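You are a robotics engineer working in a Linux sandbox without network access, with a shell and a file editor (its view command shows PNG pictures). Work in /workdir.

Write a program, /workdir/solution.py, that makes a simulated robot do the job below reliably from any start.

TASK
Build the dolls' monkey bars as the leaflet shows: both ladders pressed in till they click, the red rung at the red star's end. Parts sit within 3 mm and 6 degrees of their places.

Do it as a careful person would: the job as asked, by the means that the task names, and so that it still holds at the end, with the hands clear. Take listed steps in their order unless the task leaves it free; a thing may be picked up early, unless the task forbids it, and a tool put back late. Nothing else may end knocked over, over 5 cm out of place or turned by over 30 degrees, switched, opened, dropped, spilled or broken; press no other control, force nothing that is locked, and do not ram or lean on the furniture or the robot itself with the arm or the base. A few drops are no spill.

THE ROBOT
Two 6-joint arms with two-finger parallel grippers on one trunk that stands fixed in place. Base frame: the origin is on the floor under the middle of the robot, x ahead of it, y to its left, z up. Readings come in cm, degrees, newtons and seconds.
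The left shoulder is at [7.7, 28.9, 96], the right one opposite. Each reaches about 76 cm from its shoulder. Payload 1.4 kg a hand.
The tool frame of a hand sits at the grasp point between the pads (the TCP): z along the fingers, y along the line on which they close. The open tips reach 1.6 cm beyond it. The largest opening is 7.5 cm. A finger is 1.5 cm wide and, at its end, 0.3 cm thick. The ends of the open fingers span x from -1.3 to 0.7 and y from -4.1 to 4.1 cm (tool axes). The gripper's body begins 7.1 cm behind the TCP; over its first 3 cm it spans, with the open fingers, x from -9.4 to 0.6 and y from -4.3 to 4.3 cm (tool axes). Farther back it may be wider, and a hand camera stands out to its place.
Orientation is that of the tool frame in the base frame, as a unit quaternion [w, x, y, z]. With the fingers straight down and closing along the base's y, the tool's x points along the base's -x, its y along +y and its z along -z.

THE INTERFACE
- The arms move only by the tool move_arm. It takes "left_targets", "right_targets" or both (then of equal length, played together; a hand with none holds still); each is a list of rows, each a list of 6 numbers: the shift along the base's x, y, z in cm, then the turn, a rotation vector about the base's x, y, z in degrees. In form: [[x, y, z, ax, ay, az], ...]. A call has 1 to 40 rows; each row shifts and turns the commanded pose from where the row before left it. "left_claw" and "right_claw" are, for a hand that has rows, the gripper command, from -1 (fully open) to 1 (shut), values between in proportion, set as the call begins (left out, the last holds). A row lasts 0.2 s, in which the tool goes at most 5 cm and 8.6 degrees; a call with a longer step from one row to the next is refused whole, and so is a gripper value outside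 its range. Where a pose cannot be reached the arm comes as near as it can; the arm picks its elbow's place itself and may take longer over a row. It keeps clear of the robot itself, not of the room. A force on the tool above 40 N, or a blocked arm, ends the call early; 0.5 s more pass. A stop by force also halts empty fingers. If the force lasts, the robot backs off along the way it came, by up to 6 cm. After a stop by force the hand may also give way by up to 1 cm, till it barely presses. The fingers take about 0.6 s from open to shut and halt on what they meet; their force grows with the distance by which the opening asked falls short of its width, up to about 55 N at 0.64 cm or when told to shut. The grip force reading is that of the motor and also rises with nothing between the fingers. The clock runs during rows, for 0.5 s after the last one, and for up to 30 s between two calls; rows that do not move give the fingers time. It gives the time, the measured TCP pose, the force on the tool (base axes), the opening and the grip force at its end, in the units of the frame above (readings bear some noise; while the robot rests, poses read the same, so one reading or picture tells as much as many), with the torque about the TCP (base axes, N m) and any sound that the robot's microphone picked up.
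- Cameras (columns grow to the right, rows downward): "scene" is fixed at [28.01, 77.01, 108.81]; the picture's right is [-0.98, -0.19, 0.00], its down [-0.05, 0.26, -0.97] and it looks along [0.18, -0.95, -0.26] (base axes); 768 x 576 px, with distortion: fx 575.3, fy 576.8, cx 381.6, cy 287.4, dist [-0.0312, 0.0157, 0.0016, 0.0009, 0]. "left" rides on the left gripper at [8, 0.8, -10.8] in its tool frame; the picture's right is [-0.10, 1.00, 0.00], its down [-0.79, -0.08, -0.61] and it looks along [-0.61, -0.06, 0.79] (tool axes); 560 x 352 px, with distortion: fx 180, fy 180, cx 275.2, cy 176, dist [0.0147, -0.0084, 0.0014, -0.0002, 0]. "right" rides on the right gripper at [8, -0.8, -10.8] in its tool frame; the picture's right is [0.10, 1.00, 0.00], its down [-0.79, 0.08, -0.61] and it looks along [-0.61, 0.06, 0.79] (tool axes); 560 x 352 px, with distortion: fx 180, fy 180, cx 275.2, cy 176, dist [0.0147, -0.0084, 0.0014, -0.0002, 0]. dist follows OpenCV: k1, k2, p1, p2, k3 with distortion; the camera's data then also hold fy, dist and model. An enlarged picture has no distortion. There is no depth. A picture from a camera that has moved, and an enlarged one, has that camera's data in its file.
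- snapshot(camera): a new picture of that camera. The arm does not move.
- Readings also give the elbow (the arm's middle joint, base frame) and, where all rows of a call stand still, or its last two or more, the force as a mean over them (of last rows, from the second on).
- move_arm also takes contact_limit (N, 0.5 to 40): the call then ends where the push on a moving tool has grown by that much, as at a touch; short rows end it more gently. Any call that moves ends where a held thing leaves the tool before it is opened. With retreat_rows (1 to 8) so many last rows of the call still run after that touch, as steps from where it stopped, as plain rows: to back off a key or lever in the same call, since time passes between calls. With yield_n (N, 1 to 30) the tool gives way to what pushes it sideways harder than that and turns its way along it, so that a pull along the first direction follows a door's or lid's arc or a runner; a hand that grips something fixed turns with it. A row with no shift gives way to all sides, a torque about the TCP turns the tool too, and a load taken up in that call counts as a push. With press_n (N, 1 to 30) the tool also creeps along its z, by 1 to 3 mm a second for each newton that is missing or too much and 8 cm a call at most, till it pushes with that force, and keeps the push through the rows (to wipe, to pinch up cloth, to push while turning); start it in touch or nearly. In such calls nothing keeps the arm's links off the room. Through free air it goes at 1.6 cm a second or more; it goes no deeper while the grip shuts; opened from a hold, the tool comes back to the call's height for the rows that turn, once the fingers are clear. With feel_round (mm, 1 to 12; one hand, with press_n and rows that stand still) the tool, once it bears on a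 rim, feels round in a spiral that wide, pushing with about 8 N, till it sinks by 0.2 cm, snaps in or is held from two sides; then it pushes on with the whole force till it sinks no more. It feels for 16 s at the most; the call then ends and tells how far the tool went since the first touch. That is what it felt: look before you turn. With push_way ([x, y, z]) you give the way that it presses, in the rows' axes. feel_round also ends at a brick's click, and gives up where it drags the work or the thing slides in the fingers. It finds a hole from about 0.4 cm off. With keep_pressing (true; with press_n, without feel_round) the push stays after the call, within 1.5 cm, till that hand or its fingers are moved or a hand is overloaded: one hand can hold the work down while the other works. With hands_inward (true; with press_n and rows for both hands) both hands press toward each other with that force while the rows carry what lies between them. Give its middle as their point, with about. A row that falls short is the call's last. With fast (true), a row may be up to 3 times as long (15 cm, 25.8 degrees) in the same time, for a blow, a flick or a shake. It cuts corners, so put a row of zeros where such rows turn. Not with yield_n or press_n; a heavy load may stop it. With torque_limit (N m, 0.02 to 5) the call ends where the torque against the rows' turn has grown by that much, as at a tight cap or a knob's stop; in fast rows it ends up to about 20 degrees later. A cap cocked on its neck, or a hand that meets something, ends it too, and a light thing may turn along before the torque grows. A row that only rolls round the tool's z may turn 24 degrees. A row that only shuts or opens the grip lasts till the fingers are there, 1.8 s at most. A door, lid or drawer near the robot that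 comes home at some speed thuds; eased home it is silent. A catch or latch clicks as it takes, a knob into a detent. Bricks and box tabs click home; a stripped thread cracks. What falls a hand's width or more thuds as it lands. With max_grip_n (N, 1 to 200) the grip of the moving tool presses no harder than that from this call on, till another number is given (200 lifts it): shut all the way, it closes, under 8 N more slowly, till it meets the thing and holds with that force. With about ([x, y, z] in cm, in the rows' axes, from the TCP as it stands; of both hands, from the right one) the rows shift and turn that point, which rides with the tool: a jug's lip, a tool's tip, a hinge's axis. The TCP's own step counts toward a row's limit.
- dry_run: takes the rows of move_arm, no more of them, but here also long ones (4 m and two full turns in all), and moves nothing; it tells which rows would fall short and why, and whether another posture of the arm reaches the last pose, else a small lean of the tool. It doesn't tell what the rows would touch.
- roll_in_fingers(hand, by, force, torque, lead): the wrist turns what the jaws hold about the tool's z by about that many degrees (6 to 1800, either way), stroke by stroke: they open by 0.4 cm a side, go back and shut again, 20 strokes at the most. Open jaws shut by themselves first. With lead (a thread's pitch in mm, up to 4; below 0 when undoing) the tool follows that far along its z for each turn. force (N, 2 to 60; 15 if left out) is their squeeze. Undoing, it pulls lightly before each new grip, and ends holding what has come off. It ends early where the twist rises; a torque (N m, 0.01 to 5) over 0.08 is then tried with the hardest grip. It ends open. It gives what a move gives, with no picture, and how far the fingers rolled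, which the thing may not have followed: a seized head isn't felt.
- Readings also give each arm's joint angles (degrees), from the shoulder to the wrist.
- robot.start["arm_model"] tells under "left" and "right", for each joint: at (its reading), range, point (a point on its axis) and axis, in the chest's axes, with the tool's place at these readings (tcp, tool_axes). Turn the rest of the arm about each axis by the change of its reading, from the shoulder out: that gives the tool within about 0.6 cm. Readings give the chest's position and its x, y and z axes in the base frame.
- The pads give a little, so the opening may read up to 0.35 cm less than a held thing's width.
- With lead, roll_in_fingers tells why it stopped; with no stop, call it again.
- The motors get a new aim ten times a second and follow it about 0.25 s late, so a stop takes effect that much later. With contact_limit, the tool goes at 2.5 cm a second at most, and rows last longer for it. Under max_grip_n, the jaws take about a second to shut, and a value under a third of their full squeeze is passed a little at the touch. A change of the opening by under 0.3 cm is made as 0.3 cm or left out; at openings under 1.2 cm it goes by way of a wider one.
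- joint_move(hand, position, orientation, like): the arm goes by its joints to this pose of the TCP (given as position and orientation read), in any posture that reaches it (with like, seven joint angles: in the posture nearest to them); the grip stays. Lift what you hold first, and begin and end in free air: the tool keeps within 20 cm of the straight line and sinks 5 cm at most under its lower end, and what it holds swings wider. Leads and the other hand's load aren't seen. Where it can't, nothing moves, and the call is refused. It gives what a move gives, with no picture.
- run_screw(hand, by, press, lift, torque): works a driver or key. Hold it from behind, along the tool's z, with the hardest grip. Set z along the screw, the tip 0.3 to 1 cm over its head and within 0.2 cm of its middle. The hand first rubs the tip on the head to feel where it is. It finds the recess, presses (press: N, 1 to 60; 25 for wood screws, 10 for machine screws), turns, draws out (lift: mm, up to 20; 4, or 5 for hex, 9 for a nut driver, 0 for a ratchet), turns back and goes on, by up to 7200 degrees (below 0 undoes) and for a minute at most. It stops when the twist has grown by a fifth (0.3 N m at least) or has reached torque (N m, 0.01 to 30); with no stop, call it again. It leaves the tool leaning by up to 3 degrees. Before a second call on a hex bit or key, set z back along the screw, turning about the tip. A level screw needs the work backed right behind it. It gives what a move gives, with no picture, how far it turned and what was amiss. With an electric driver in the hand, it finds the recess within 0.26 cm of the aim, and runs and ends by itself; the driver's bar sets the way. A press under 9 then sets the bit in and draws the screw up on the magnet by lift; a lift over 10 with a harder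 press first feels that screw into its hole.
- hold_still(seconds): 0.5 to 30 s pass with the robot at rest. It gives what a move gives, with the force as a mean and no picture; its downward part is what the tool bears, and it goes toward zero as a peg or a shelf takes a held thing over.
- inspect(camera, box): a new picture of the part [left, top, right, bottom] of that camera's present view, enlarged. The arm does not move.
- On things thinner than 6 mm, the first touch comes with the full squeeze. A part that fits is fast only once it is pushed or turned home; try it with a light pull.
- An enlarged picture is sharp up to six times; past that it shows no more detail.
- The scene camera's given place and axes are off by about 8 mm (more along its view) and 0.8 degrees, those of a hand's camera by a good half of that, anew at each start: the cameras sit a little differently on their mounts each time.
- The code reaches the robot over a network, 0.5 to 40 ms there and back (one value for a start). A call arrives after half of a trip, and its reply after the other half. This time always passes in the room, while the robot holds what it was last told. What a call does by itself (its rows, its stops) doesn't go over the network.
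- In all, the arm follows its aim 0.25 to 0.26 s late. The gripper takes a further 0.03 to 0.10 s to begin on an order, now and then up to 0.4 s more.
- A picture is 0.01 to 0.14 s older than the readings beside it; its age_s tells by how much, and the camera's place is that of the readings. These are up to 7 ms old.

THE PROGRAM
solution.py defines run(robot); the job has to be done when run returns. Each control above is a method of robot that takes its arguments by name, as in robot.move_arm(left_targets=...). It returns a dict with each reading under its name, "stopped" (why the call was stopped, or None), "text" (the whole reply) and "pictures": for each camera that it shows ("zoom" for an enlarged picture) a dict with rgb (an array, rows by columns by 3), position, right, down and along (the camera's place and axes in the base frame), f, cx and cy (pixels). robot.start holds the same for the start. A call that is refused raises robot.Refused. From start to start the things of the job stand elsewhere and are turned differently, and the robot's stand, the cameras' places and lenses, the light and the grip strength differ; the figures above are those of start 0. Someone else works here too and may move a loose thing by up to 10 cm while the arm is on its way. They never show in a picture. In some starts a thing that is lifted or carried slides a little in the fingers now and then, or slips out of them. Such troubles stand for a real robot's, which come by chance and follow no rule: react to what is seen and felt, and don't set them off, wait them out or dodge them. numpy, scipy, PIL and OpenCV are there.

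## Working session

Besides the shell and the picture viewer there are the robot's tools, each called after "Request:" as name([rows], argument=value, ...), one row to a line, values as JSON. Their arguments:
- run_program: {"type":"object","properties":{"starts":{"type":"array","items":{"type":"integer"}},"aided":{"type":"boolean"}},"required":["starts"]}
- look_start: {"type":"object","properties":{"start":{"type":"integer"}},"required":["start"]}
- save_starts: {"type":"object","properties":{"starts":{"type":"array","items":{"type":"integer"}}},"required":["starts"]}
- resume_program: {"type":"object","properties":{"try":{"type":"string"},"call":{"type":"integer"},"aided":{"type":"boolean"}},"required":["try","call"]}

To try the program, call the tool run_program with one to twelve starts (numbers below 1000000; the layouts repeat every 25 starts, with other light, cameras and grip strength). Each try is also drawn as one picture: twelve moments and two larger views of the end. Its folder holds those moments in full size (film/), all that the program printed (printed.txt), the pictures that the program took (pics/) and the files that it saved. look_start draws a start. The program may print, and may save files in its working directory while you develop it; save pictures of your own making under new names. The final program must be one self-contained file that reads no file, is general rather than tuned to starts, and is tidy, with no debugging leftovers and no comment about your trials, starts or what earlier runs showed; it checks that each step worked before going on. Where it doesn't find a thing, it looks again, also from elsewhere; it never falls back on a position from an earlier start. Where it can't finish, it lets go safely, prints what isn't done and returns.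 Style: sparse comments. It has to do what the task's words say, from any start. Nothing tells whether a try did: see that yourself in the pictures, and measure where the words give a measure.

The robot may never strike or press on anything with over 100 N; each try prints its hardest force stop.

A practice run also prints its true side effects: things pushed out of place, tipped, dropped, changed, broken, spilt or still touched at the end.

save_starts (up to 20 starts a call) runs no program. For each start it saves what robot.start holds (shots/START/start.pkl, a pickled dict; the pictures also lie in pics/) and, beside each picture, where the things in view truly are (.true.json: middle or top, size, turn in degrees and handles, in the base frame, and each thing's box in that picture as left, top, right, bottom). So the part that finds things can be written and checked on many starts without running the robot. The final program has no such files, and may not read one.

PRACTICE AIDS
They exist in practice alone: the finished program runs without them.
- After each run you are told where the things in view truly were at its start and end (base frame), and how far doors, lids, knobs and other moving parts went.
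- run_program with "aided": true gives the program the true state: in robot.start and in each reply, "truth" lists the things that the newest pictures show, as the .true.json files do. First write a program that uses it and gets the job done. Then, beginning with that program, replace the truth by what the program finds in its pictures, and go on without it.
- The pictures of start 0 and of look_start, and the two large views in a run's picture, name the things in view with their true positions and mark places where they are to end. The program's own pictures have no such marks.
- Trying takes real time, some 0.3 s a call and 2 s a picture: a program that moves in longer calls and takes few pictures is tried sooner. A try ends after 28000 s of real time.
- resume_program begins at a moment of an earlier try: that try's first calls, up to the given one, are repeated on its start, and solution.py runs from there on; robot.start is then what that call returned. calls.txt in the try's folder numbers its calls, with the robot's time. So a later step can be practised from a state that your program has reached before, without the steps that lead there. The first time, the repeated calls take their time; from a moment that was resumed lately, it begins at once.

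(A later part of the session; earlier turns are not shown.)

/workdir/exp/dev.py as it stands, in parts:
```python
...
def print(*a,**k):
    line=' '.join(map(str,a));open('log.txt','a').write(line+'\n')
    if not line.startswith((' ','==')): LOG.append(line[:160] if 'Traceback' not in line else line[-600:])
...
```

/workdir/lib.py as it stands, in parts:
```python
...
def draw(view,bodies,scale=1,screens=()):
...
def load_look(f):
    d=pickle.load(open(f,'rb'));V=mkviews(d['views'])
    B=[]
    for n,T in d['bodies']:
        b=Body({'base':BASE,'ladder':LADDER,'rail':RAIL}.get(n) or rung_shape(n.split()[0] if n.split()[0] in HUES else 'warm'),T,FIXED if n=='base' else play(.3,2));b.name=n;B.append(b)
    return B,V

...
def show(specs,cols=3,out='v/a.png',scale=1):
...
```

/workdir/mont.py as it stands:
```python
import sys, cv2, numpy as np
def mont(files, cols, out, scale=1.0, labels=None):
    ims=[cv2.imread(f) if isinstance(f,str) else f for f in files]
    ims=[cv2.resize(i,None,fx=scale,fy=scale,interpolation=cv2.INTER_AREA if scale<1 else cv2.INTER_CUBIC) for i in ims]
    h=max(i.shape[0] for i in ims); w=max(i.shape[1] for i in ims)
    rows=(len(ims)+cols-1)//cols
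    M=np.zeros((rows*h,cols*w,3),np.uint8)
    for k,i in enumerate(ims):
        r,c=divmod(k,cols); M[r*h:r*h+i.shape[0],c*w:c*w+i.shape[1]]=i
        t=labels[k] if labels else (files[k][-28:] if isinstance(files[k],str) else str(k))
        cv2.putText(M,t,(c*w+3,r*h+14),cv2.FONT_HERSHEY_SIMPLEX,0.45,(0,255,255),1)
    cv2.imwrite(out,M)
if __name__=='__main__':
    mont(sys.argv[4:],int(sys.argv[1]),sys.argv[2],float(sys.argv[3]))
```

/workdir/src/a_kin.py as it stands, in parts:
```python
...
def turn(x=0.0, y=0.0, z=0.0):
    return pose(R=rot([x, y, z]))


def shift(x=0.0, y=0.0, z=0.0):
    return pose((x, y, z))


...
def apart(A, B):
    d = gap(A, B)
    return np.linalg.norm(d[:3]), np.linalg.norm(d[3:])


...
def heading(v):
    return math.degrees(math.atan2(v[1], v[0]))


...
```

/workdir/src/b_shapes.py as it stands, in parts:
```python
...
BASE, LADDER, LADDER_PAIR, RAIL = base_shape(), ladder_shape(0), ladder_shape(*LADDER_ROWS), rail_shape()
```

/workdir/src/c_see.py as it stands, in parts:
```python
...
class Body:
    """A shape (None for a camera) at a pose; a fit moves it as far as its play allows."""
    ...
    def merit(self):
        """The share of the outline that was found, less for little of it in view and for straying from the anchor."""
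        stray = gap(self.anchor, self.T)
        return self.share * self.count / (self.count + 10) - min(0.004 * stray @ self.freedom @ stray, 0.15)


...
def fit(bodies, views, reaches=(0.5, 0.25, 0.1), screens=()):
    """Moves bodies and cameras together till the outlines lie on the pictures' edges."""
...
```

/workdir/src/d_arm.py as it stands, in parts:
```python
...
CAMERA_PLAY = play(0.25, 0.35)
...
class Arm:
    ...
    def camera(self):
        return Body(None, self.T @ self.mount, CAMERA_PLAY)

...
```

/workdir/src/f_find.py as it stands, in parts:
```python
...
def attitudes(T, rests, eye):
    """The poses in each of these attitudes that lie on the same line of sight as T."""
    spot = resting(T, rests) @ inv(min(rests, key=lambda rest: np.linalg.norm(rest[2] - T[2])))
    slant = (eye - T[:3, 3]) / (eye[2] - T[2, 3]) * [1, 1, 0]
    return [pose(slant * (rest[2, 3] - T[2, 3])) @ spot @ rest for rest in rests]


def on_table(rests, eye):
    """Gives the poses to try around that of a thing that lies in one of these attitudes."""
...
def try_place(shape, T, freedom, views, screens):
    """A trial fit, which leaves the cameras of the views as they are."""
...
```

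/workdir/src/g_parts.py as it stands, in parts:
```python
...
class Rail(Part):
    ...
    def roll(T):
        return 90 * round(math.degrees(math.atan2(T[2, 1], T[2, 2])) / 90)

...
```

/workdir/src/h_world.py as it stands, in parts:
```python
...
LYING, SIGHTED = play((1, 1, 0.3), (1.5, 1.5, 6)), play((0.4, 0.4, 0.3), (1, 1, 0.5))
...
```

```bash
cd /workdir && cat exp/dev.py exp/chaos.py exp/d1.py lib.py; grep -n "try white\|rail" runs/029_start56/log.txt | head -60
```

```text
import pickle,time,traceback
np.set_printoptions(precision=2,suppress=True,linewidth=190)
def draw(view,bodies):
    im=np.ascontiguousarray((view.rgb[...,::-1]*255).astype('u1'))
    for b in bodies:
        s=contour(b,view,[o for o in bodies if o is not b],4.)
        if len(s)<3: continue
        e=Edges(b,view,s,.1);at=view.project(apply(b.T,e.local))[0]
        for a,h in zip(at,e.hits()): cv2.circle(im,tuple(np.round(a*8).astype(int)),6,(0,255,0) if h else (0,0,255),-1,cv2.LINE_AA,3)
    return im
N=[0]
def log(self,what,arm,part,d,place=None):
    N[0]+=1;W=self.world;bodies=[W.base]+W.known()
    print(f'  {N[0]} {what} {part.name} s{part.share:.2f}/{part.count} d',d,*(['off',part.misfit(place.pose())[:2].ravel()] if what=='aim' else []),'cams',*[f'{c.share:.2f}/{c.count}/{apart(c.T,c.anchor)[0]:.1f}' for c in {v.camera:v for v in W.views}])
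    dump(f'look{N[0]:03d}.pkl',W.views,[(getattr(b,'name','base'),b.T) for b in bodies],what=what,part=bodies.index(part) if part in bodies else None)
def dump(f,views,bodies,**k):
    pickle.dump(dict(views=[dict(pic=dict(rgb=cv2.imencode('.jpg',(v.rgb*255).round().astype('u1'),[1,97])[1],f=v.f,cx=v.centre[0],cy=v.centre[1]),T=v.camera.T,anchor=v.camera.anchor,cover=cv2.imencode('.png',np.minimum(v.cover*4,255).astype('u1'))[1]) for v in views],bodies=bodies,**k),open(f,'wb'))
Job.log=log
def note(self,t):
    print(f'== t{self.rig.robot.t:.0f} c{self.rig.robot.n}',t.part.name,t.arm.hand,'cost',round(t.cost,1),t.grasp.T[:3,3],'lean',round(angle(t.grasp.T[:3,2],-t.part.T[2,:3])),'w',t.grasp.width,'spin',round(angle(t.twin[:3,2],EZ)),'from',t.part.middle(),'' if t.place else ('stopover',t.goal[:3,3],round(heading(t.goal[:3,0]))))
Job.note=note
_survey=World.survey
def survey(W):
    _survey(W);print('  base',W.base.T[:3,3],round(heading(W.base.T[:3,0]),1),*[a.offsets for a in W.rig.arms])
World.survey=survey
_search=World.search
M=[0]
def search(W,shape,rests,views,hint=None):
    V=[];cv=W.close_views
    def spy(p):
        c=cv(p);V.extend(c);return c
    W.close_views=spy;R=_search(W,shape,rests,views,hint);del W.close_views;M[0]+=1;T=R and R[0]
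    print('  search',M[0],shape.colour,len(shape.pieces),None if T is None else T[:3,3],*(['hue',round(hue_of(*R))] if R and len(shape.pieces)==4 else []))
    dump(f'search{M[0]:03d}.pkl',V[:12],[(getattr(b,'name','base'),b.T) for b in [W.base]+W.known()],T=T,colour=shape.colour,pieces=len(shape.pieces))
    return R
World.search=search
_find=World.find
def find(W,views=()):
    if views: dump('survey.pkl',views,[('base',W.base.T)])
    _find(W,views)
World.find=find
class Spy:
    def __init__(s,r): s.r,s.start,s.n,s.t,s.Refused=r,r.start,0,0,r.Refused
    def inspect(s,**k): s.n+=1;return s.r.inspect(**k)
    def move_arm(s,**k):
        r=s.r.move_arm(**k);s.n+=1;s.t=r['t']
        odd=[l for l in r['text'].split('\n') if not l.startswith(('t:','left','right','chest','stops so'))]
        if r['stopped'] or odd: print('   !!',s.n,odd)
        return r
import builtins
LOG=[]
def print(*a,**k):
    line=' '.join(map(str,a));open('log.txt','a').write(line+'\n')
    if not line.startswith((' ','==')): LOG.append(line[:160] if 'Traceback' not in line else line[-600:])
def run(robot):
    t=time.time();job=Job(Spy(robot))
    try: job.build();job.finish()
    except Exception: print(traceback.format_exc())
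    print('time',round(time.time()-t))
    builtins.print('\n'.join(LOG)[-900:])

# practice only: lets go of parts at random moments, to exercise the recovery
KINDS=('ladder','rail','rung')
_init=Job.__init__
def init(self,robot):
    _init(self,robot);robot.job=self
    rng=robot.rng=np.random.default_rng(int(abs(robot.start['pictures']['left']['rgb'].astype(int).sum())))
    robot.plan={int(k):int(rng.integers(0,4)) for k in DROPS(rng)};robot.k=-1;robot.m=0;robot.had=None
    print('  chaos',robot.plan)
Job.__init__=init
_move=Spy.move_arm
def move_arm(s,**k):
    arm=next((a for a in s.job.rig.arms if a.load),None)
    if arm and arm.load is not s.had: s.m=0
    s.had=arm and arm.load
    key=arm and arm.hand+'_targets'
    if arm and key in k and len(k[key])>3:
        step=sum(p.part is not None for p in s.job.world.places)
        if s.plan.get(step)==s.m or (step in s.plan and s.plan[step]>s.m and len(k[key])>12 and s.rng.random()<.5):
            del s.plan[step];n=int(s.rng.integers(1,len(k[key])))
            _move(s,**{key:k[key][:n]})
            _move(s,**{key:[[0]*6]*5,arm.hand+'_claw':1-2*(arm.grasp.opening+.1)/7.5})
            if arm.load.clicks:
                _move(s,**{key:[[0]*6]*2,arm.hand+'_claw':-1});d=[*map(float,-arm.T[:3,2]*2.5),0,0,0];_move(s,**{key:[d]*3});k[key][n:n]=[d]*3;n+=3
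            r=_move(s,**{key:[[0]*6]*3,arm.hand+'_claw':1});arm.read(r)
            arm.hold=shift(z=7.5*arm.load.clicks)@arm.hold;print(f'DROP {arm.load.name} at',(arm.T@arm.hold)[:3,3].round(),'opening',r[arm.hand+'_gripper_width'])
            arm.command=arm.encoders
            back=gap(arm.drive.forward(s.cmd(arm,k[key][:n])),arm.drive.forward(arm.encoders))
            r=dict(_move(s,**{key:[back.tolist()]}),stopped='DROP')
            return r
        s.m+=1
    return _move(s,**k)
def cmd(s,arm,rows):
    T=arm.drive.forward(s.before)
    for r in rows: T=moved(T,np.array(r))
    return arm.drive.inverse(T)
Spy.cmd=cmd
_send=Arm.send
def send(self,*a,**k):
    self.rig.robot.before=self.command;return _send(self,*a,**k)
Arm.send=send
Spy.move_arm=move_arm
def DROPS(rng): return [rng.integers(0,2)]
import glob,pickle,time,sys
for f in sorted(glob.glob('/workdir/src/[a-z]_*.py')): exec(compile(open(f).read(),f,'exec'))
from mont import mont
np.set_printoptions(precision=2,suppress=True,linewidth=190)
class FakeRobot:
    def __init__(s,n=0): s.start=pickle.load(open(f'/workdir/shots/{n}/start.pkl','rb'))
def load_survey(f):
    d=pickle.load(open(f,'rb'));V=[]
    for v in d['views']:
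        w=View(v['pic'],Body(None,v['T'],CAMERA_PLAY));w.cover=v['cover'].astype('f4');V.append(w)
    return d,V
def draw(view,bodies,scale=1,screens=()):
    im=np.ascontiguousarray((view.rgb[...,::-1]*255).astype('u1'))
    im=cv2.resize(im,None,fx=scale,fy=scale,interpolation=cv2.INTER_CUBIC)
    for b in bodies:
        s=contour(b,view,[o for o in (*bodies,*screens) if o is not b],4.)
        if len(s)<3: continue
        e=Edges(b,view,s,.1);at=view.project(apply(b.T,e.local))[0]
        for a,h in zip(at,e.hits()): cv2.circle(im,tuple(np.round(((a+.5)*scale-.5)*8).astype(int)),6,(0,255,0) if h else (0,0,255),-1,cv2.LINE_AA,3)
    return im
def mkviews(L,freedom=None,key='T'):
    cams={};V=[]
    for v in L:
        if v['pic']['rgb'].ndim<3:
            v['pic']['rgb']=cv2.imdecode(v['pic']['rgb'],1);x=cv2.imdecode(v['cover'],0)/4.;x[x>63]=1e3;v['cover']=x
        c=cams.setdefault(v[key].tobytes(),Body(None,v[key],CAMERA_PLAY if freedom is None else freedom))
        w=View(v['pic'],c);w.cover=v['cover'].astype('f4');V.append(w)
    return V
def refit(make,P,free,scenes,rounds=(0.4,0.25,0.15,0.1,0.1,0.1)):
    "scenes: list of (bodies to reshape, other bodies, views)"
    P=dict(P)
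    for reach in rounds:
        sh=make(**P);ds=[make(**{**P,k:P[k]+.01}) for k in free];n=len(free);H=np.eye(n)/.3**2;g=np.zeros(n)
        for bodies,others,views in scenes:
            for b in bodies: b.shape=sh
            allb=bodies+others;fit(allb,views,(reach,))
            nodes=allb+list(dict.fromkeys(v.camera for v in views));N=6*len(nodes)+n;I=np.zeros((N,N));p=np.zeros(N)
            sl={x:np.arange(6*k,6*k+6)+n for k,x in enumerate(nodes)}
            for x,at in sl.items(): I[np.ix_(at,at)]=x.freedom;p[at]=x.freedom@gap(x.T,x.anchor)
            for b in allb:
              for v in views:
                s=contour(b,v,[o for o in allb if o is not b],4.)
                if len(s)<3: continue
                e=Edges(b,v,s,reach);w=max(e.reach*.4,e.grain);off,wt,J=e.residuals(w)
                Js=np.array([(J[:,:3]*((d.between(s)-e.local)@b.T[:3,:3].T)).sum(1)/.01 for d in ds]).T if b in bodies else np.zeros((len(s),n))
                car=np.vstack([lever(b.T[:3,3]-v.camera.T[:3,3]),np.eye(6)[3:]]);A=np.hstack([Js,J,-J@car]);at=np.r_[np.arange(n),sl[b],sl[v.camera]]
                wt=wt/(1.5*w)**2;I[np.ix_(at,at)]+=A.T@(A*wt[:,None]);p[at]+=A.T@(off*wt)
            K=I[:n,n:]@np.linalg.inv(I[n:,n:]);H+=I[:n,:n]-K@I[n:,:n];g+=p[:n]-K@p[n:]
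        st=np.linalg.solve(H,g)
        for k,x in zip(free,st): P[k]+=x
        print(reach,' '.join(f'{k}={P[k]:.3f}' for k in free),'share',np.array([b.share for s in scenes for b in s[0]]))
    print('sd',np.sqrt(np.diag(np.linalg.inv(H))).round(3).tolist())
    return P
def load_look(f):
    d=pickle.load(open(f,'rb'));V=mkviews(d['views'])
    B=[]
    for n,T in d['bodies']:
        b=Body({'base':BASE,'ladder':LADDER,'rail':RAIL}.get(n) or rung_shape(n.split()[0] if n.split()[0] in HUES else 'warm'),T,FIXED if n=='base' else play(.3,2));b.name=n;B.append(b)
    return B,V

def show_looks(run,ns,cols=3,out='v/a.png',which=None):
    ims,L=[],[]
    for n in ns:
        B,V=load_look(f'/workdir/runs/{run}/look{n:03d}.pkl')
        for k,v in enumerate(V):
            if which is None or k in which: ims.append(draw(v,B));L.append(f'{n}.{k}')
    mont(ims,cols,out,labels=L)
def show(specs,cols=3,out='v/a.png',scale=1):
    ims,L=[],[]
    for run,name,which in specs:
        f=f'/workdir/runs/{run}/'+(f'look{name:03d}' if isinstance(name,int) else name)+'.pkl'
        B,V=load_look(f);d=pickle.load(open(f,'rb'))
        if d.get('T') is not None: B=B+[Body(LADDER_PAIR if d['pieces']==20 else {'purple':LADDER,'white':RAIL}.get(d['colour']) or rung_shape(d['colour']),d['T'])]
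        for k,v in enumerate(V):
            if which is None or k in which: ims.append(draw(v,B,scale));L.append(f'{run[-7:]} {name}.{k}')
    mont(ims,cols,out,labels=L)
4:   try white [27.6 10.4 74.9] 0.95 -> [27.57  9.49 75.08] 86 179 1 0.98 388 0.95
6:   try white [67.8 28.4 74.9] 0.95 -> [67.02 27.94 74.91] 65 0 2 0.98 441 0.95
67:== t242 c211 rail left cost 0.2 [1.7  0.74 1.48] lean 48 w 2.6 spin 0 from [67.02 27.94 74.91] 
68:  18 sight rail s0.97/410 d [ 0.15  0.1   0.06 -0.03 -0.9  -0.1 ] cams 0.97/410/0.0
69:  19 sight rail s0.97/405 d [ 0.    0.04 -0.    0.24  0.61 -0.02] cams 0.97/405/0.0
70:  20 sight rail s0.95/407 d [-0.03 -0.05 -0.03  0.01  0.16 -0.08] cams 0.95/407/0.0
73:  21 lifted rail s0.95/376 d [-0.01  0.15 -0.05 -0.18 -0.34 -0.04] cams 0.95/376/0.0
74:  22 aim rail s0.93/1234 d [-0.06 -0.    0.11  0.47  0.69  0.32] off [ 0.   -0.03  4.33  0.26 -0.03  4.48] cams 0.91/1243/0.2 0.93/1352/0.1
75:  23 aim rail s0.91/1542 d [ 0.02  0.03 -0.05 -0.09 -0.51 -0.09] off [-0.06  0.18  2.84 -0.08  0.18  2.85] cams 0.92/1472/0.2 0.91/1441/0.1
77:  24 aim rail s0.90/1547 d [ 0.01 -0.02 -0.01 -0.13 -0.12 -0.1 ] off [-0.13 -0.08  2.38 -0.1  -0.08  2.31] cams 0.91/1457/0.1 0.90/1443/0.1
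82:  25 aim rail s0.94/1448 d [ 0.01 -0.03 -0.02 -0.19  0.76 -0.15] off [ 0.01  0.01  0.03 -0.02  0.01  0.01] cams 0.96/1338/0.0 0.91/1236/0.1
83:  26 check rail s0.94/718 d [ 0.05 -0.02  0.01  0.   -0.02  0.01  0.06 -0.02  0.01] cams 0.94/576/0.1 0.91/546/0.1
84:== t291 c270 rail right cost 4.9 [-2.17 -0.   -1.15] lean 27 w 1.2 spin 0 from [27.57  9.49 75.08] ('stopover', array([33. ,  0. , 75.9]), 30)
85:  27 sight rail s0.97/334 d [-0.06 -0.11 -0.03  0.31 -0.26  0.15] cams 0.97/334/0.1
86:  28 sight rail s0.97/339 d [-0.02  0.1  -0.06 -0.09 -0.06  0.02] cams 0.97/339/0.1
87:  29 sight rail s0.91/336 d [ 0.02  0.08 -0.05  0.26 -0.21 -0.  ] cams 0.91/336/0.0
90:  30 lifted rail s0.90/240 d [ 0.03 -0.06 -0.   -0.01 -0.23 -0.07] cams 0.90/240/0.0
91:  31 set down rail s0.63/292 d [] cams 0.80/292/0.0
92:   try white [36.9  3.5 74.9] 0.24 -> [39.63  5.26 74.98] 30 180 2 0.47 242 0.45
93:   try white [42.6  6.8 74.9] 0.24 -> [39.7   5.24 74.97] 30 180 2 0.45 283 0.43
94:   try white [ 67.8 -12.1  74.9] 0.23 -> [ 67.79 -16.66  74.93] 85 90 1 0.61 137 0.57
95:   try white [81.3  1.1 74.9] 0.28 -> [79.88  0.8  74.88] 163 90 1 0.87 76 0.76
96:   try white [70.5 -1.9 74.9] 0.25 -> [72.72 -1.46 74.82] 54 90 1 0.4 70 0.35
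97:   try white [68.7  3.8 74.9] 0.37 -> [70.01  4.16 74.89] 85 0 1 0.54 82 0.48
98:   try white [76.5  1.1 74.9] 0.23 -> [79.86  0.8  74.85] 163 90 1 0.89 76 0.78
100:rail: no way was found to bring it there
101:   try white [79.86  0.8  74.9 ] 0.76 -> [80.54  0.61 74.87] 164 90 1 0.9 73 0.79
103:rail: no way was found to bring it there
104:   try white [80.54  0.61 74.9 ] 0.81 -> [80.39  0.69 74.87] 164 90 1 0.91 75 0.81
106:rail: no way was found to bring it there
107:   try white [80.39  0.69 74.9 ] 0.81 -> [79.87  0.63 74.87] 164 91 1 0.92 81 0.82
109:rail: no way was found to bring it there
110:   try white [79.87  0.63 74.9 ] 0.82 -> [79.7   0.68 74.86] 164 90 1 0.92 80 0.82
112:rail: no way was found to bring it there
113:   try white [79.7   0.68 74.9 ] 0.8 -> [79.66  0.77 74.88] 164 90 1 0.9 76 0.8
115:rail: no way was found to bring it there
116:   try white [79.66  0.77 74.9 ] 0.79 -> [79.42  0.83 74.85] 164 90 1 0.89 82 0.79
118:rail: no way was found to bring it there
119:   try white [79.42  0.83 74.9 ] 0.71 -> [79.78  0.72 74.86] 164 90 1 0.92 80 0.82
121:rail: no way was found to bring it there
122:Not done: rail, red rung, orange rung, yellow rung, green rung, blue rung
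```

```bash
cd /workdir && head -16 runs/029_start56/log.txt; python3 -c "
from lib import *
show([('029_start56','search002',[0]),('029_start56',27,None),('029_start56',28,None),('029_start56',29,None),('029_start56',30,None),('029_start56',31,None)],cols=2)
"; ls runs/029_start56 | head -80 | tr '\n' ' '
```

```text
  chaos {1: 3}
   try purple [46.8 23.  74.7] 0.94 -> [46.51 23.01 74.66] 12 0 2 0.95 835 0.94
  search 1 purple 20 [46.51 23.01 74.66]
   try white [27.6 10.4 74.9] 0.95 -> [27.57  9.49 75.08] 86 179 1 0.98 388 0.95
  search 2 white 9 [27.57  9.49 75.08]
   try white [67.8 28.4 74.9] 0.95 -> [67.02 27.94 74.91] 65 0 2 0.98 441 0.95
  search 3 white 9 [67.02 27.94 74.91]
   try warm [41.4 -9.4 75.6] 0.92 -> [41.43 -9.32 75.77] 5 1 2 0.95 285 0.92
  search 4 warm 4 [41.43 -9.32 75.77] hue 24
   try warm [ 43.2 -26.8  75.6] 0.88 -> [ 42.99 -26.74  75.78] 5 0 2 0.92 263 0.88
  search 5 warm 4 [ 42.99 -26.74  75.78] hue 38
   try warm [ 42.6 -22.6  75.6] 0.88 -> [ 42.61 -22.27  75.82] 5 0 2 0.92 263 0.88
  search 6 warm 4 [ 42.61 -22.27  75.82] hue 3
   try green [ 41.7 -13.9  75.6] 0.86 -> [ 41.84 -13.73  75.82] 5 0 2 0.91 262 0.87
  search 7 green 4 [ 41.84 -13.73  75.82] hue 89
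   try blue [ 42.3 -18.1  75.6] 0.81 -> [ 42.24 -18.1   75.71] 5 0 2 0.86 245 0.82
calls.txt film film.png log.txt look001.pkl look002.pkl look003.pkl look004.pkl look005.pkl look006.pkl look007.pkl look008.pkl look009.pkl look010.pkl look011.pkl look012.pkl look013.pkl look014.pkl look015.pkl look016.pkl look017.pkl look018.pkl look019.pkl look020.pkl look021.pkl look022.pkl look023.pkl look024.pkl look025.pkl look026.pkl look027.pkl look028.pkl look029.pkl look030.pkl look031.pkl pics printed.txt search001.pkl search002.pkl search003.pkl search004.pkl search005.pkl search006.pkl search007.pkl search008.pkl search009.pkl search010.pkl search011.pkl search012.pkl search013.pkl search014.pkl search015.pkl search016.pkl solution.py survey.pkl 
```

View /workdir/v/a.png

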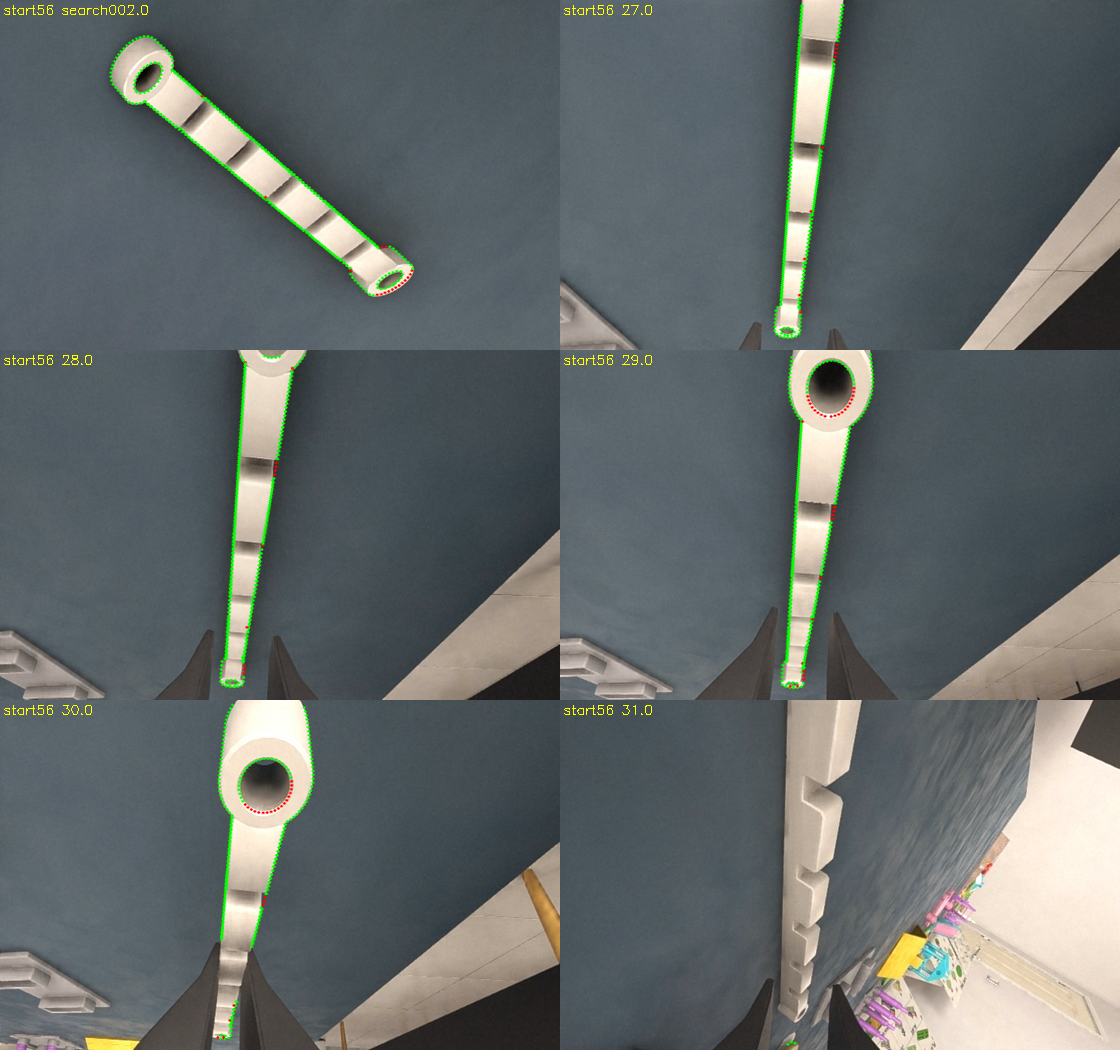

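```bash
cd /workdir && cat src/b_shapes.py; python3 -c "
from lib import *
show([('029_start56','search009',None)],cols=3)
"
```

```text
# ---------------------------------------------------------------- the kit

TABLE, BASE_TOP, PLATE = 74.0, 75.2, 0.73
SPAN, SOCKET, SEAT = 10.2, 1.17, 0.06
TAB, SHOULDER, PEG_TOP, PEG_X = 1.12, 13.9, 15.9, 3.0
BARS, LADDER_ROWS = (1.7, 4.77, 7.57, 10.37, 13.37), (-3.4, 3.4)
RAIL_HALF, NOTCH_FLOOR, NOTCH_PITCH, NECK = 0.9, -0.1, 3.4, 0.33
RUNG_HUES = {'red': 0, 'orange': 23, 'yellow': 41, 'green': 97, 'blue': 222}

# Hue, its spread and the least saturation. Red, orange and yellow are all warm, and are told apart by comparison.
HUES = {'purple': (297, 32, 0.22), 'tan': (38, 20, 0.2), 'warm': (24, 38, 0.48), 'green': (100, 32, 0.4),
        'blue': (220, 18, 0.53)}


def hsv(rgb):
    flat = np.ascontiguousarray(rgb, np.float32).reshape(-1, 1, 3)
    return np.moveaxis(cv2.cvtColor(flat, cv2.COLOR_RGB2HSV).reshape(np.shape(rgb)), -1, 0)


def hue_gap(a, b):
    return (a - b + 180) % 360 - 180


def tint(rgb, colour, slack=0):
    """The saturation of colours (0..1, any leading shape) as far as their hue is the named one."""
    (hue, sat, val), (centre, width, _) = hsv(rgb), HUES[colour]
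    return ramp(np.abs(hue_gap(hue, centre)) - slack, width * 1.3, width * 0.8) * sat * ramp(val, 0.06, 0.14)


def likeness(rgb, colour):
    """How well colours fit a named colour, from 0 to 1."""
    if colour in HUES:
        return ramp(tint(rgb, colour) / HUES[colour][2], 0.7, 1.15)
    _, sat, val = hsv(rgb)
    if colour == 'dark':
        return ramp(sat, 0.45, 0.3) * ramp(val, 0.5, 0.35)
    cool = (rgb[..., 2] - rgb[..., 0]) / (val + 0.02)
    return ramp(sat, 0.34, 0.24) * ramp(cool, 0.2, 0.1) * ramp(val, 0.2, 0.33)


def coloured_edge(colour):
    floor, least = 0.03 if colour == 'purple' else 0.15, 0.05 + 0.25 * HUES[colour][2]

    def test(inner, outer):
        a, b = tint(inner, colour, 10), tint(outer, colour, 10)
        return ramp(a, least, least + 0.1) * np.maximum(floor, ramp(b / (a + 1e-3), 0.85, 0.55))

    return test


def white_edge(inner, outer):
    return likeness(inner, 'white') * (0.35 + 0.65 * ramp(inner.sum(-1) - outer.sum(-1), -0.05, 0.1))


def dark_edge(inner, outer):
    return likeness(inner, 'dark') * ramp(outer.sum(-1) - inner.sum(-1), 0.05, 0.3)


def pale_spot(inner, outer):
    return likeness(outer, 'tan') * ramp(inner[..., 2] - outer[..., 2], 0.02, 0.08)


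def red_spot(inner, outer):
    return likeness(outer, 'tan') * ramp(outer[..., 1] - inner[..., 1], 0.05, 0.15)


def hollow(inner, outer):
    return ramp((outer.sum(-1) - inner.sum(-1)) / (outer.sum(-1) + 0.1), 0.08, 0.25)


class Shape:
    """A union of convex pieces, with painted or cut loops on its faces and a test for each kind of edge."""

    def __init__(self, colour, pieces, marks=(), test=None, ignored=None, ends=()):
        self.colour, self.ignored, self.ends = colour, ignored, ends
        clouds = list(pieces) + [loop for loop, _, _ in marks]
        self.points = np.vstack(clouds)
        stops = np.cumsum([len(c) for c in clouds])
        spans = [np.arange(e - len(c), e) for c, e in zip(clouds, stops)]
        self.pieces = spans[:len(pieces)]
        self.tests = [test or coloured_edge(colour)] + [t for _, _, t in marks]
        self.marks = [(s, m[1], k + 1) for k, (s, m) in enumerate(zip(spans[len(pieces):], marks))]
        self.boxes = np.array([[p.min(0), p.max(0)] for p in pieces])
        self.bounds = np.array([self.points.min(0), self.points.max(0)])
        self.middle, self.corners = self.bounds.mean(0), np.array(list(itertools.product(*self.bounds.T)))

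    def between(self, samples):
        t = samples[:, 2:3]
        return self.points[samples[:, 0].astype(int)] * (1 - t) + self.points[samples[:, 1].astype(int)] * t


OCTANT = unit(np.array([v for v in itertools.product((0, 0.5, 1), repeat=3) if max(v) == 1]))


def block(x, y, z, radius):
    """Surface points of a box with rounded edges."""
    ends = np.sort(np.array([x, y, z], float))
    return np.vstack([ends[[0, 1, 2], k] + (2 * np.array(k) - 1) * radius * (OCTANT - 1)
                      for k in itertools.product((0, 1), repeat=3)])


def circle(radius, z=0.0, x=0.0, y=0.0, squash=1.0):
    a = np.linspace(0, 2 * np.pi, 32, endpoint=False)
    return np.column_stack([x + radius * squash * np.cos(a), y + radius * np.sin(a), np.full(len(a), z)])


def lathe(profile, x=0.0, y=0.0):
    return np.vstack([circle(radius, z, x, y) for z, radius in profile])


def base_shape():
    """Origin in the middle of the plate's top, the star toward +y."""
    rim = [(-PLATE, 2.11), (0.06 - PLATE, 2.25), (0.2 - PLATE, 2.31), (-0.2, 2.31), (-0.06, 2.25), (0, 2.11)]
    plate = np.vstack([lathe(rim, x, y) for x in (-3.48, 3.48) for y in (-11.69, 11.69)])
    sockets = [block((-2.82, 2.82), (y - 1, y + 1), (-0.2, SOCKET), 0.12) for y in (-SPAN, SPAN)]
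    dots = [(circle(0.79, 0, -0.8 * (-1) ** k, 2.2 * k - 7.01, 0.573), EZ, pale_spot) for k in range(6)]
    a = np.radians(np.add.outer(np.arange(5) * 72, [-4.8, 0, 4.8, 36]).ravel())
    r = np.tile([2.07, 2.13, 2.07, 1.213], 5)
    star = np.column_stack([r * np.cos(a) - 2.99, r * np.sin(a) + 6.22, 0 * a])
    mouth = np.array([[-1, -1, 0], [1, -1, 0], [1, 1, 0], [-1, 1, 0]]) * [2.434, 0.638, 0]
    mouths = [(mouth + [0, y, SOCKET - 0.03], EZ, hollow) for y in (-SPAN, SPAN)]
    return Shape('tan', [plate] + sockets, dots + [(star, EZ, red_spot)] + mouths)


def ladder_shape(*rows):
    """Origin under the tab, x across the ladder; one ladder at each of these y."""
    thick, wide, inner, sill, pitch, window = (-0.59, 0.59), 3.65, 2.35, 2.32, 2.8, 2.1
    stiles = [block((s * inner, s * wide), thick, (TAB, SHOULDER), 0.19) for s in (-1, 1)]
    lows = [TAB] + [sill + k * pitch + window for k in range(4)]
    highs = [sill + k * pitch for k in range(4)] + [SHOULDER]
    bars = [block((-wide, wide), thick, z, 0.19) for z in zip(lows, highs)]
    pegs = [lathe([(SHOULDER - 0.3, 0.41), (PEG_TOP - 0.17, 0.41), (PEG_TOP, 0.3)], x) for x in (-PEG_X, PEG_X)]
    tab = block((-2.4, 2.4), (-0.6, 0.6), (0, TAB + 0.3), 0.12)

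    def ignored(p, height):
        """The windows' round corners, and the tab where a holder may hide it."""
        x, z = np.abs(p[:, 0]), (p[:, 2] - sill) % pitch
        corner = (x > inner - 0.55) & (x < inner + 0.2) & ((z < 0.55) | (z > window - 0.55))
        return corner & (p[:, 2] > sill - 0.2) & (p[:, 2] < SHOULDER - 0.6) | (p[:, 2] < TAB - 0.02) & (height < TABLE + 2)

    return Shape('purple', [piece + [0, y, 0] for y in rows for piece in stiles + bars + pegs + [tab]], ignored=ignored,
                 ends=[(2, TAB), (2, PEG_TOP - 0.7)])


def rail_shape():
    """Origin in the middle, x along the rail, the notches toward +z."""
    thick, half = (-0.59, 0.59), RAIL_HALF
    pieces = [block((-SPAN, SPAN), thick, (-half, NOTCH_FLOOR), 0.05)]
    for k in range(-3, 3):
        a, b = k * NOTCH_PITCH + 0.4 * (k > -3), (k + 1) * NOTCH_PITCH - 0.4 * (k < 2)
        pieces.append(np.vstack([block((a, b), thick, (-half, half - 0.2), 0.05),
                                 block((a + 0.11, b - 0.11), thick, (0, half), 0.05)]))
    pieces += [lathe([(-half, 0.86), (0.05 - half, 0.91), (half - 0.05, 0.91), (half, 0.86)], x) for x in (-SPAN, SPAN)]
    holes = [(circle(0.51, up * half, x), up * EZ, hollow) for x in (-SPAN, SPAN) for up in (-1, 1)]
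    return Shape('white', pieces, holes, white_edge, ends=[(0, -SPAN - 0.5), (0, SPAN + 0.5)])


@functools.lru_cache(maxsize=None)
def rung_shape(colour):
    """Origin in the middle, x along the rung."""
    pieces = [lathe([(-2.25, NECK), (-2, 0.6), (2, 0.6), (2.25, NECK)]), lathe([(-4, NECK), (4, NECK)])]
    pieces += [lathe([(s * 3.74, NECK), (s * 4, 0.61), (s * 4.29, 0.61), (s * 4.5, 0.39)]) for s in (-1, 1)]
    return Shape(colour, [p[:, [2, 0, 1]] for p in pieces], ends=[(0, -4.5), (0, 4.5)])


# A finger's sections along the tool's z: z, front and back edge in x, inner and outer face beyond the opening.
FINGER = np.array([[1.6, 0.55, -0.55, 0.04, 0.26], [1.5, 0.65, -0.65, 0.01, 0.3], [-1.04, 0.65, -2.78, 0.08, 0.72],
                   [-3.5, 0.65, -4.65, 0.17, 1.69], [-7, 0.65, -9.4, 0.17, 2.5]])


def finger_pieces(opening, sections):
    def corners(side, rows):
        return np.array([[x, side * (opening / 2 + y), z] for z, front, back, inner, outer in rows for x, y in
                         ((front, inner + 0.08), (front - 0.1, inner), (front, outer), (back, inner), (back, outer))])

    return [corners(side, FINGER[a:b]) for side in (-1, 1) for a, b in sections]


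def fingertip_shape(opening):
    return Shape('dark', finger_pieces(opening, ((0, 3), (2, 4))), test=dark_edge, ignored=lambda p, _: p[:, 2] < -3.3)


BASE, LADDER, LADDER_PAIR, RAIL = base_shape(), ladder_shape(0), ladder_shape(*LADDER_ROWS), rail_shape()
```

View /workdir/v/a.png

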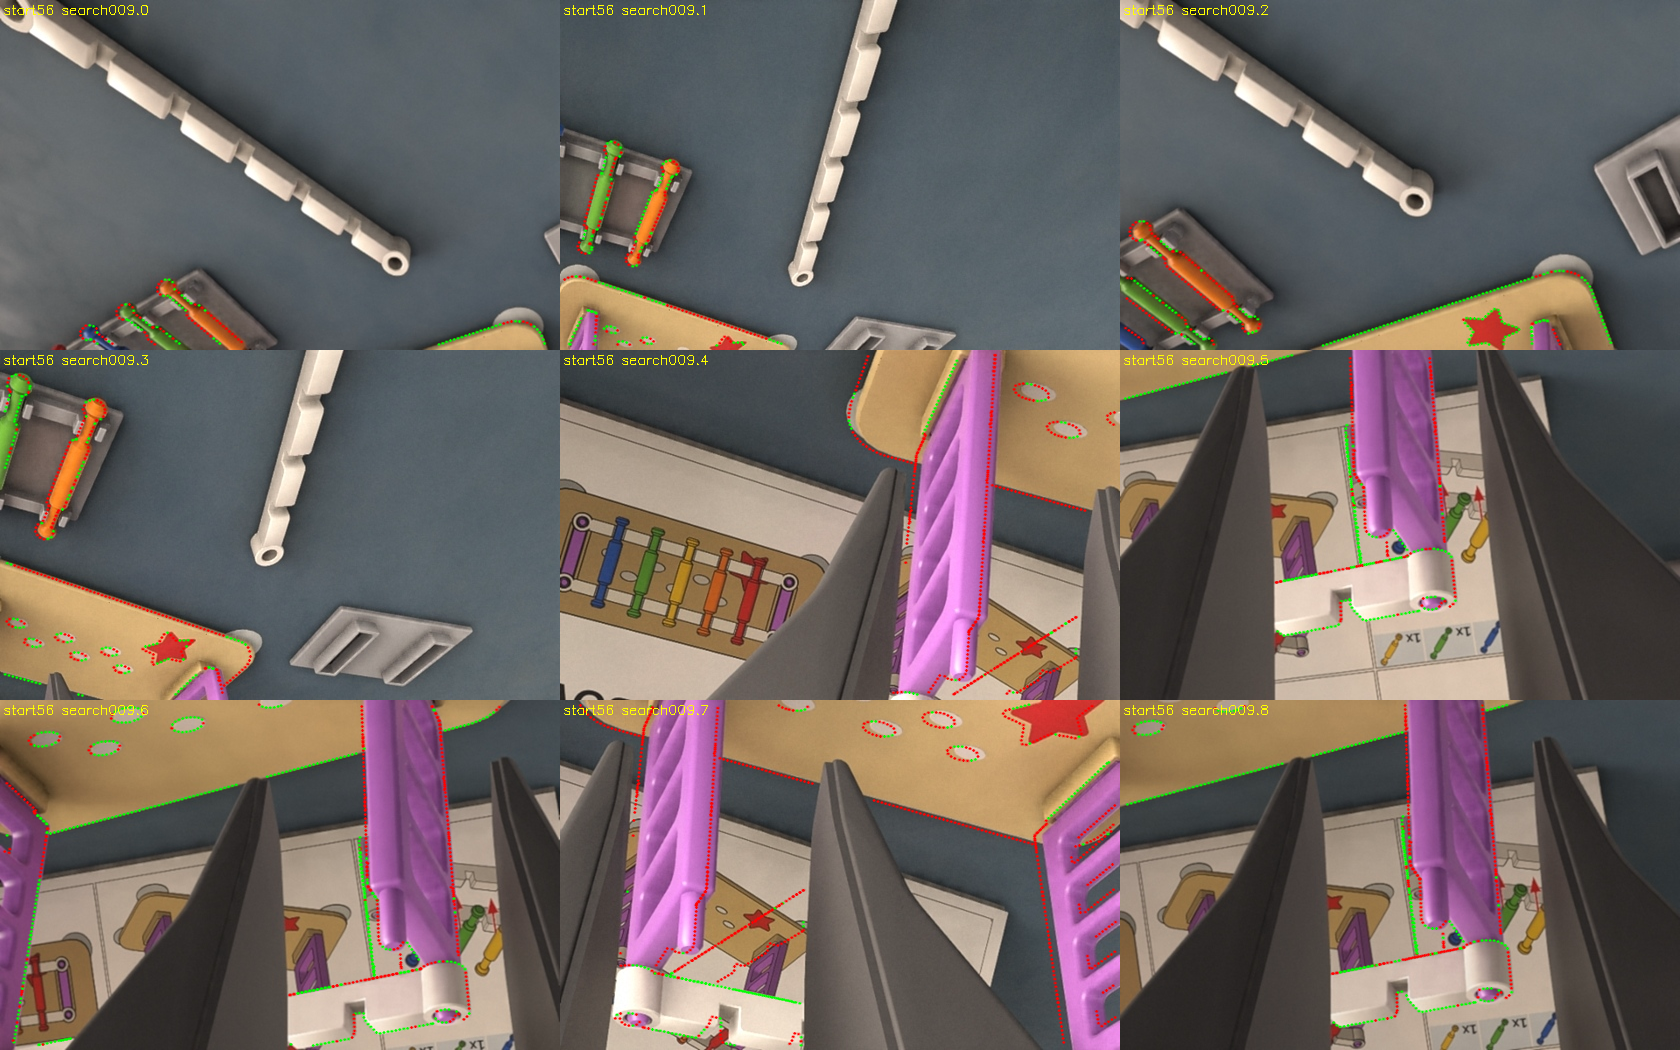

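```bash
cd /workdir && cat > t_r56.py <<'E'
from lib import *
B,V=load_look('runs/029_start56/search009.pkl')
close=V[:2];eye=close[0].camera.T[:3,3];g=Rail.rests[0]
for v in close: print(v.camera.T[:3,3],v.f)
T=shift(33.8,1.5)@turn(z=30)@g[0]
b=try_place(RAIL,T,LYING,close,B);print(b.T[:3,3],heading(b.T[:3,0]),b.share,b.count,b.merit())
T=shift(36.9,3.5)@turn(z=30)@g[0]
for o in attitudes(T,g,eye):
    b=try_place(RAIL,o,LYING,close,B);print(b.T[:3,3],round(heading(b.T[:3,0])),Rail.roll(b.T),round(b.share,2),b.count,round(b.merit(),2))
b=try_place(RAIL,T,LYING,close,B)
for o in on_table(g,eye)(b.T):
    b=try_place(RAIL,o,LYING,close,B);print('  ',o[:3,3],b.T[:3,3],round(heading(b.T[:3,0])),Rail.roll(b.T),round(b.share,2),b.count,round(b.merit(),2))
E
python3 t_r56.py; ls runs | wc -l; ls runs | tail -50 | tr '\n' ' '; cat trystats.py
```

```text
[ 23.65  19.16 108.21] 510.9
[ 23.66 -19.09 108.44] 420.1
[33.55  1.84 75.03] 29.69387339581192 0.32272727272727275 428 0.31379126360549814
[36.68  3.6  74.99] 30 0 0.25 344 0.24
[36.67  3.6  75.02] 30 180 0.25 315 0.24
[36.78  3.52 74.92] 30 90 0.25 308 0.24
[36.67  3.62 74.87] 30 -90 0.25 261 0.24
   [36.71  3.56 74.9 ] [36.65  3.57 75.  ] 30 0 0.25 343 0.24
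   [36.71  3.56 74.9 ] [36.66  3.59 75.02] 30 -180 0.25 314 0.24
   [36.71  3.56 74.9 ] [36.7   3.44 74.85] 30 90 0.25 310 0.24
   [36.71  3.56 74.9 ] [36.66  3.62 74.86] 30 -90 0.25 259 0.24
   [37.55  4.09 74.9 ] [37.41  4.03 75.02] 30 0 0.25 314 0.24
   [35.81  3.1  74.9 ] [35.5   2.92 75.01] 30 0 0.25 450 0.24
   [38.41  4.59 74.9 ] [38.41  4.61 75.03] 30 0 0.39 346 0.38
   [34.94  2.61 74.9 ] [35.42  2.93 75.06] 30 0 0.25 441 0.24
   [39.63  5.28 74.9 ] [39.62  5.26 74.98] 30 0 0.5 267 0.48
   [33.72  1.91 74.9 ] [33.66  1.93 75.03] 30 0 0.42 445 0.41
   [36.08  4.64 74.9 ] [36.54  3.77 74.97] 28 0 0.25 286 0.23
   [37.27  2.56 74.9 ] [37.07  2.77 74.99] 30 0 0.25 165 0.23
   [36.68  3.6  74.9 ] [36.61  3.52 74.98] 34 0 0.25 161 0.23
   [36.68  3.6  74.9 ] [36.47  3.57 75.04] 28 0 0.25 288 0.23
   [36.68  3.6  74.9 ] [36.63  3.37 74.96] 42 0 0.22 124 0.2
   [36.68  3.6  74.9 ] [36.65  3.65 75.02] 17 0 0.21 130 0.19
   [35.29  2.81 74.9 ] [35.48  2.9  75.02] 30 0 0.25 445 0.23
   [35.29  2.81 74.9 ] [35.53  2.84 74.94] 34 0 0.25 177 0.23
   [38.07  4.39 74.9 ] [38.22  4.5  74.99] 29 0 0.33 274 0.31
   [38.07  4.39 74.9 ] [38.47  4.62 74.91] 32 0 0.35 227 0.33
98
022_start6 022_start7 023_start17 023_start21 023_start22 023_start23 023_start24 023_start8 024_start0 024_start10 024_start11 024_start13 024_start14 024_start15 024_start18 024_start20 024_start9 025_start26 025_start27 025_start28 025_start29 025_start30 025_start31 025_start32 025_start33 025_start37 025_start41 025_start42 025_start44 026_start0 027_start30 027_start50 027_start51 027_start52 027_start53 027_start54 028_start53 028_start55 028_start56 028_start57 028_start58 028_start59 029_start53 029_start55 029_start56 029_start58 029_start59 029_start60 029_start61 029_start63 import re,glob,sys,numpy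 as np
from layouts import truth
rows=[]
for f in sorted(glob.glob('runs/02[0-9]_start*/log.txt')+glob.glob('runs/01[6-9]_start*/log.txt')+glob.glob('runs/0[3-9]*_start*/log.txt')):
    n=int(re.search(r'start(\d+)',f)[1]);T=truth(n%25);first=True
    for l in open(f):
        if l.startswith('=='): first=False
        m=re.match(r'\s+try (\w+) \[(.*?)\] (\S+) -> \[(.*?)\] (\S+) (\S+) (\d+) (\S+) (\d+) (\S+)',l)
        if not m: continue
        p=np.array(m[4].split(),float);name={'white':'rail','purple':'ladder'}.get(m[1],'rung')
        c=[np.array(t['centre'][:2]) for t in T if name in t['name'] and 'holder' not in t['name']]
        if name=='ladder': c=[np.mean(c,0)]+c
        d=min(np.linalg.norm(p[:2]-x) for x in c)
        rows.append((name,d<1.5 and (name!='rail' or abs(float(m[6]))<20),first,float(m[10]),int(m[9]),f[5:-8],p))
for name in ('rail','ladder','rung'):
    t=sorted((r[3],r[4]) for r in rows if r[0]==name and r[1])
    print(name,len(t),'true low',t[:14])
    fs=sorted((r for r in rows if r[0]==name and not r[1]),key=lambda r:-r[3])
    print('  other high',[(r[3],r[4],r[2],r[5],r[6].round().tolist()) for r in fs[:14]])
```

```bash
cd /workdir && cat > t_r56.py <<'E'
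from lib import *
B,V=load_look('runs/029_start56/search009.pkl')
close=V[:2];eye=close[0].camera.T[:3,3];g=Rail.rests[0]
ims=[]
for r in g[:2]:
    b=Body(RAIL,shift(33.8,1.5)@turn(z=30)@r,LYING)
    for v in close: v.camera=Body(None,v.camera.anchor,CAMERA_PLAY)
    fit([b],close,(1.2,.7,.4,.1),B);print(b.T[:3,3],b.share,b.count,[apart(v.camera.T,v.camera.anchor) for v in close])
    ims+=[draw(v,[b],1.5) for v in close]
mont(ims,2,'v/a.png')
E
python3 t_r56.py
```

```text
[33.55  1.84 75.03] 0.32272727272727275 428 [(np.float64(0.10089191442478941), np.float64(0.0866191578169218)), (np.float64(0.046899138890379936), np.float64(0.04916619710827447))]
[33.63  1.87 75.04] 0.35714285714285715 396 [(np.float64(0.07973556874000443), np.float64(0.05729384135288093)), (np.float64(0.03042950164486232), np.float64(0.049318355071092605))]
```

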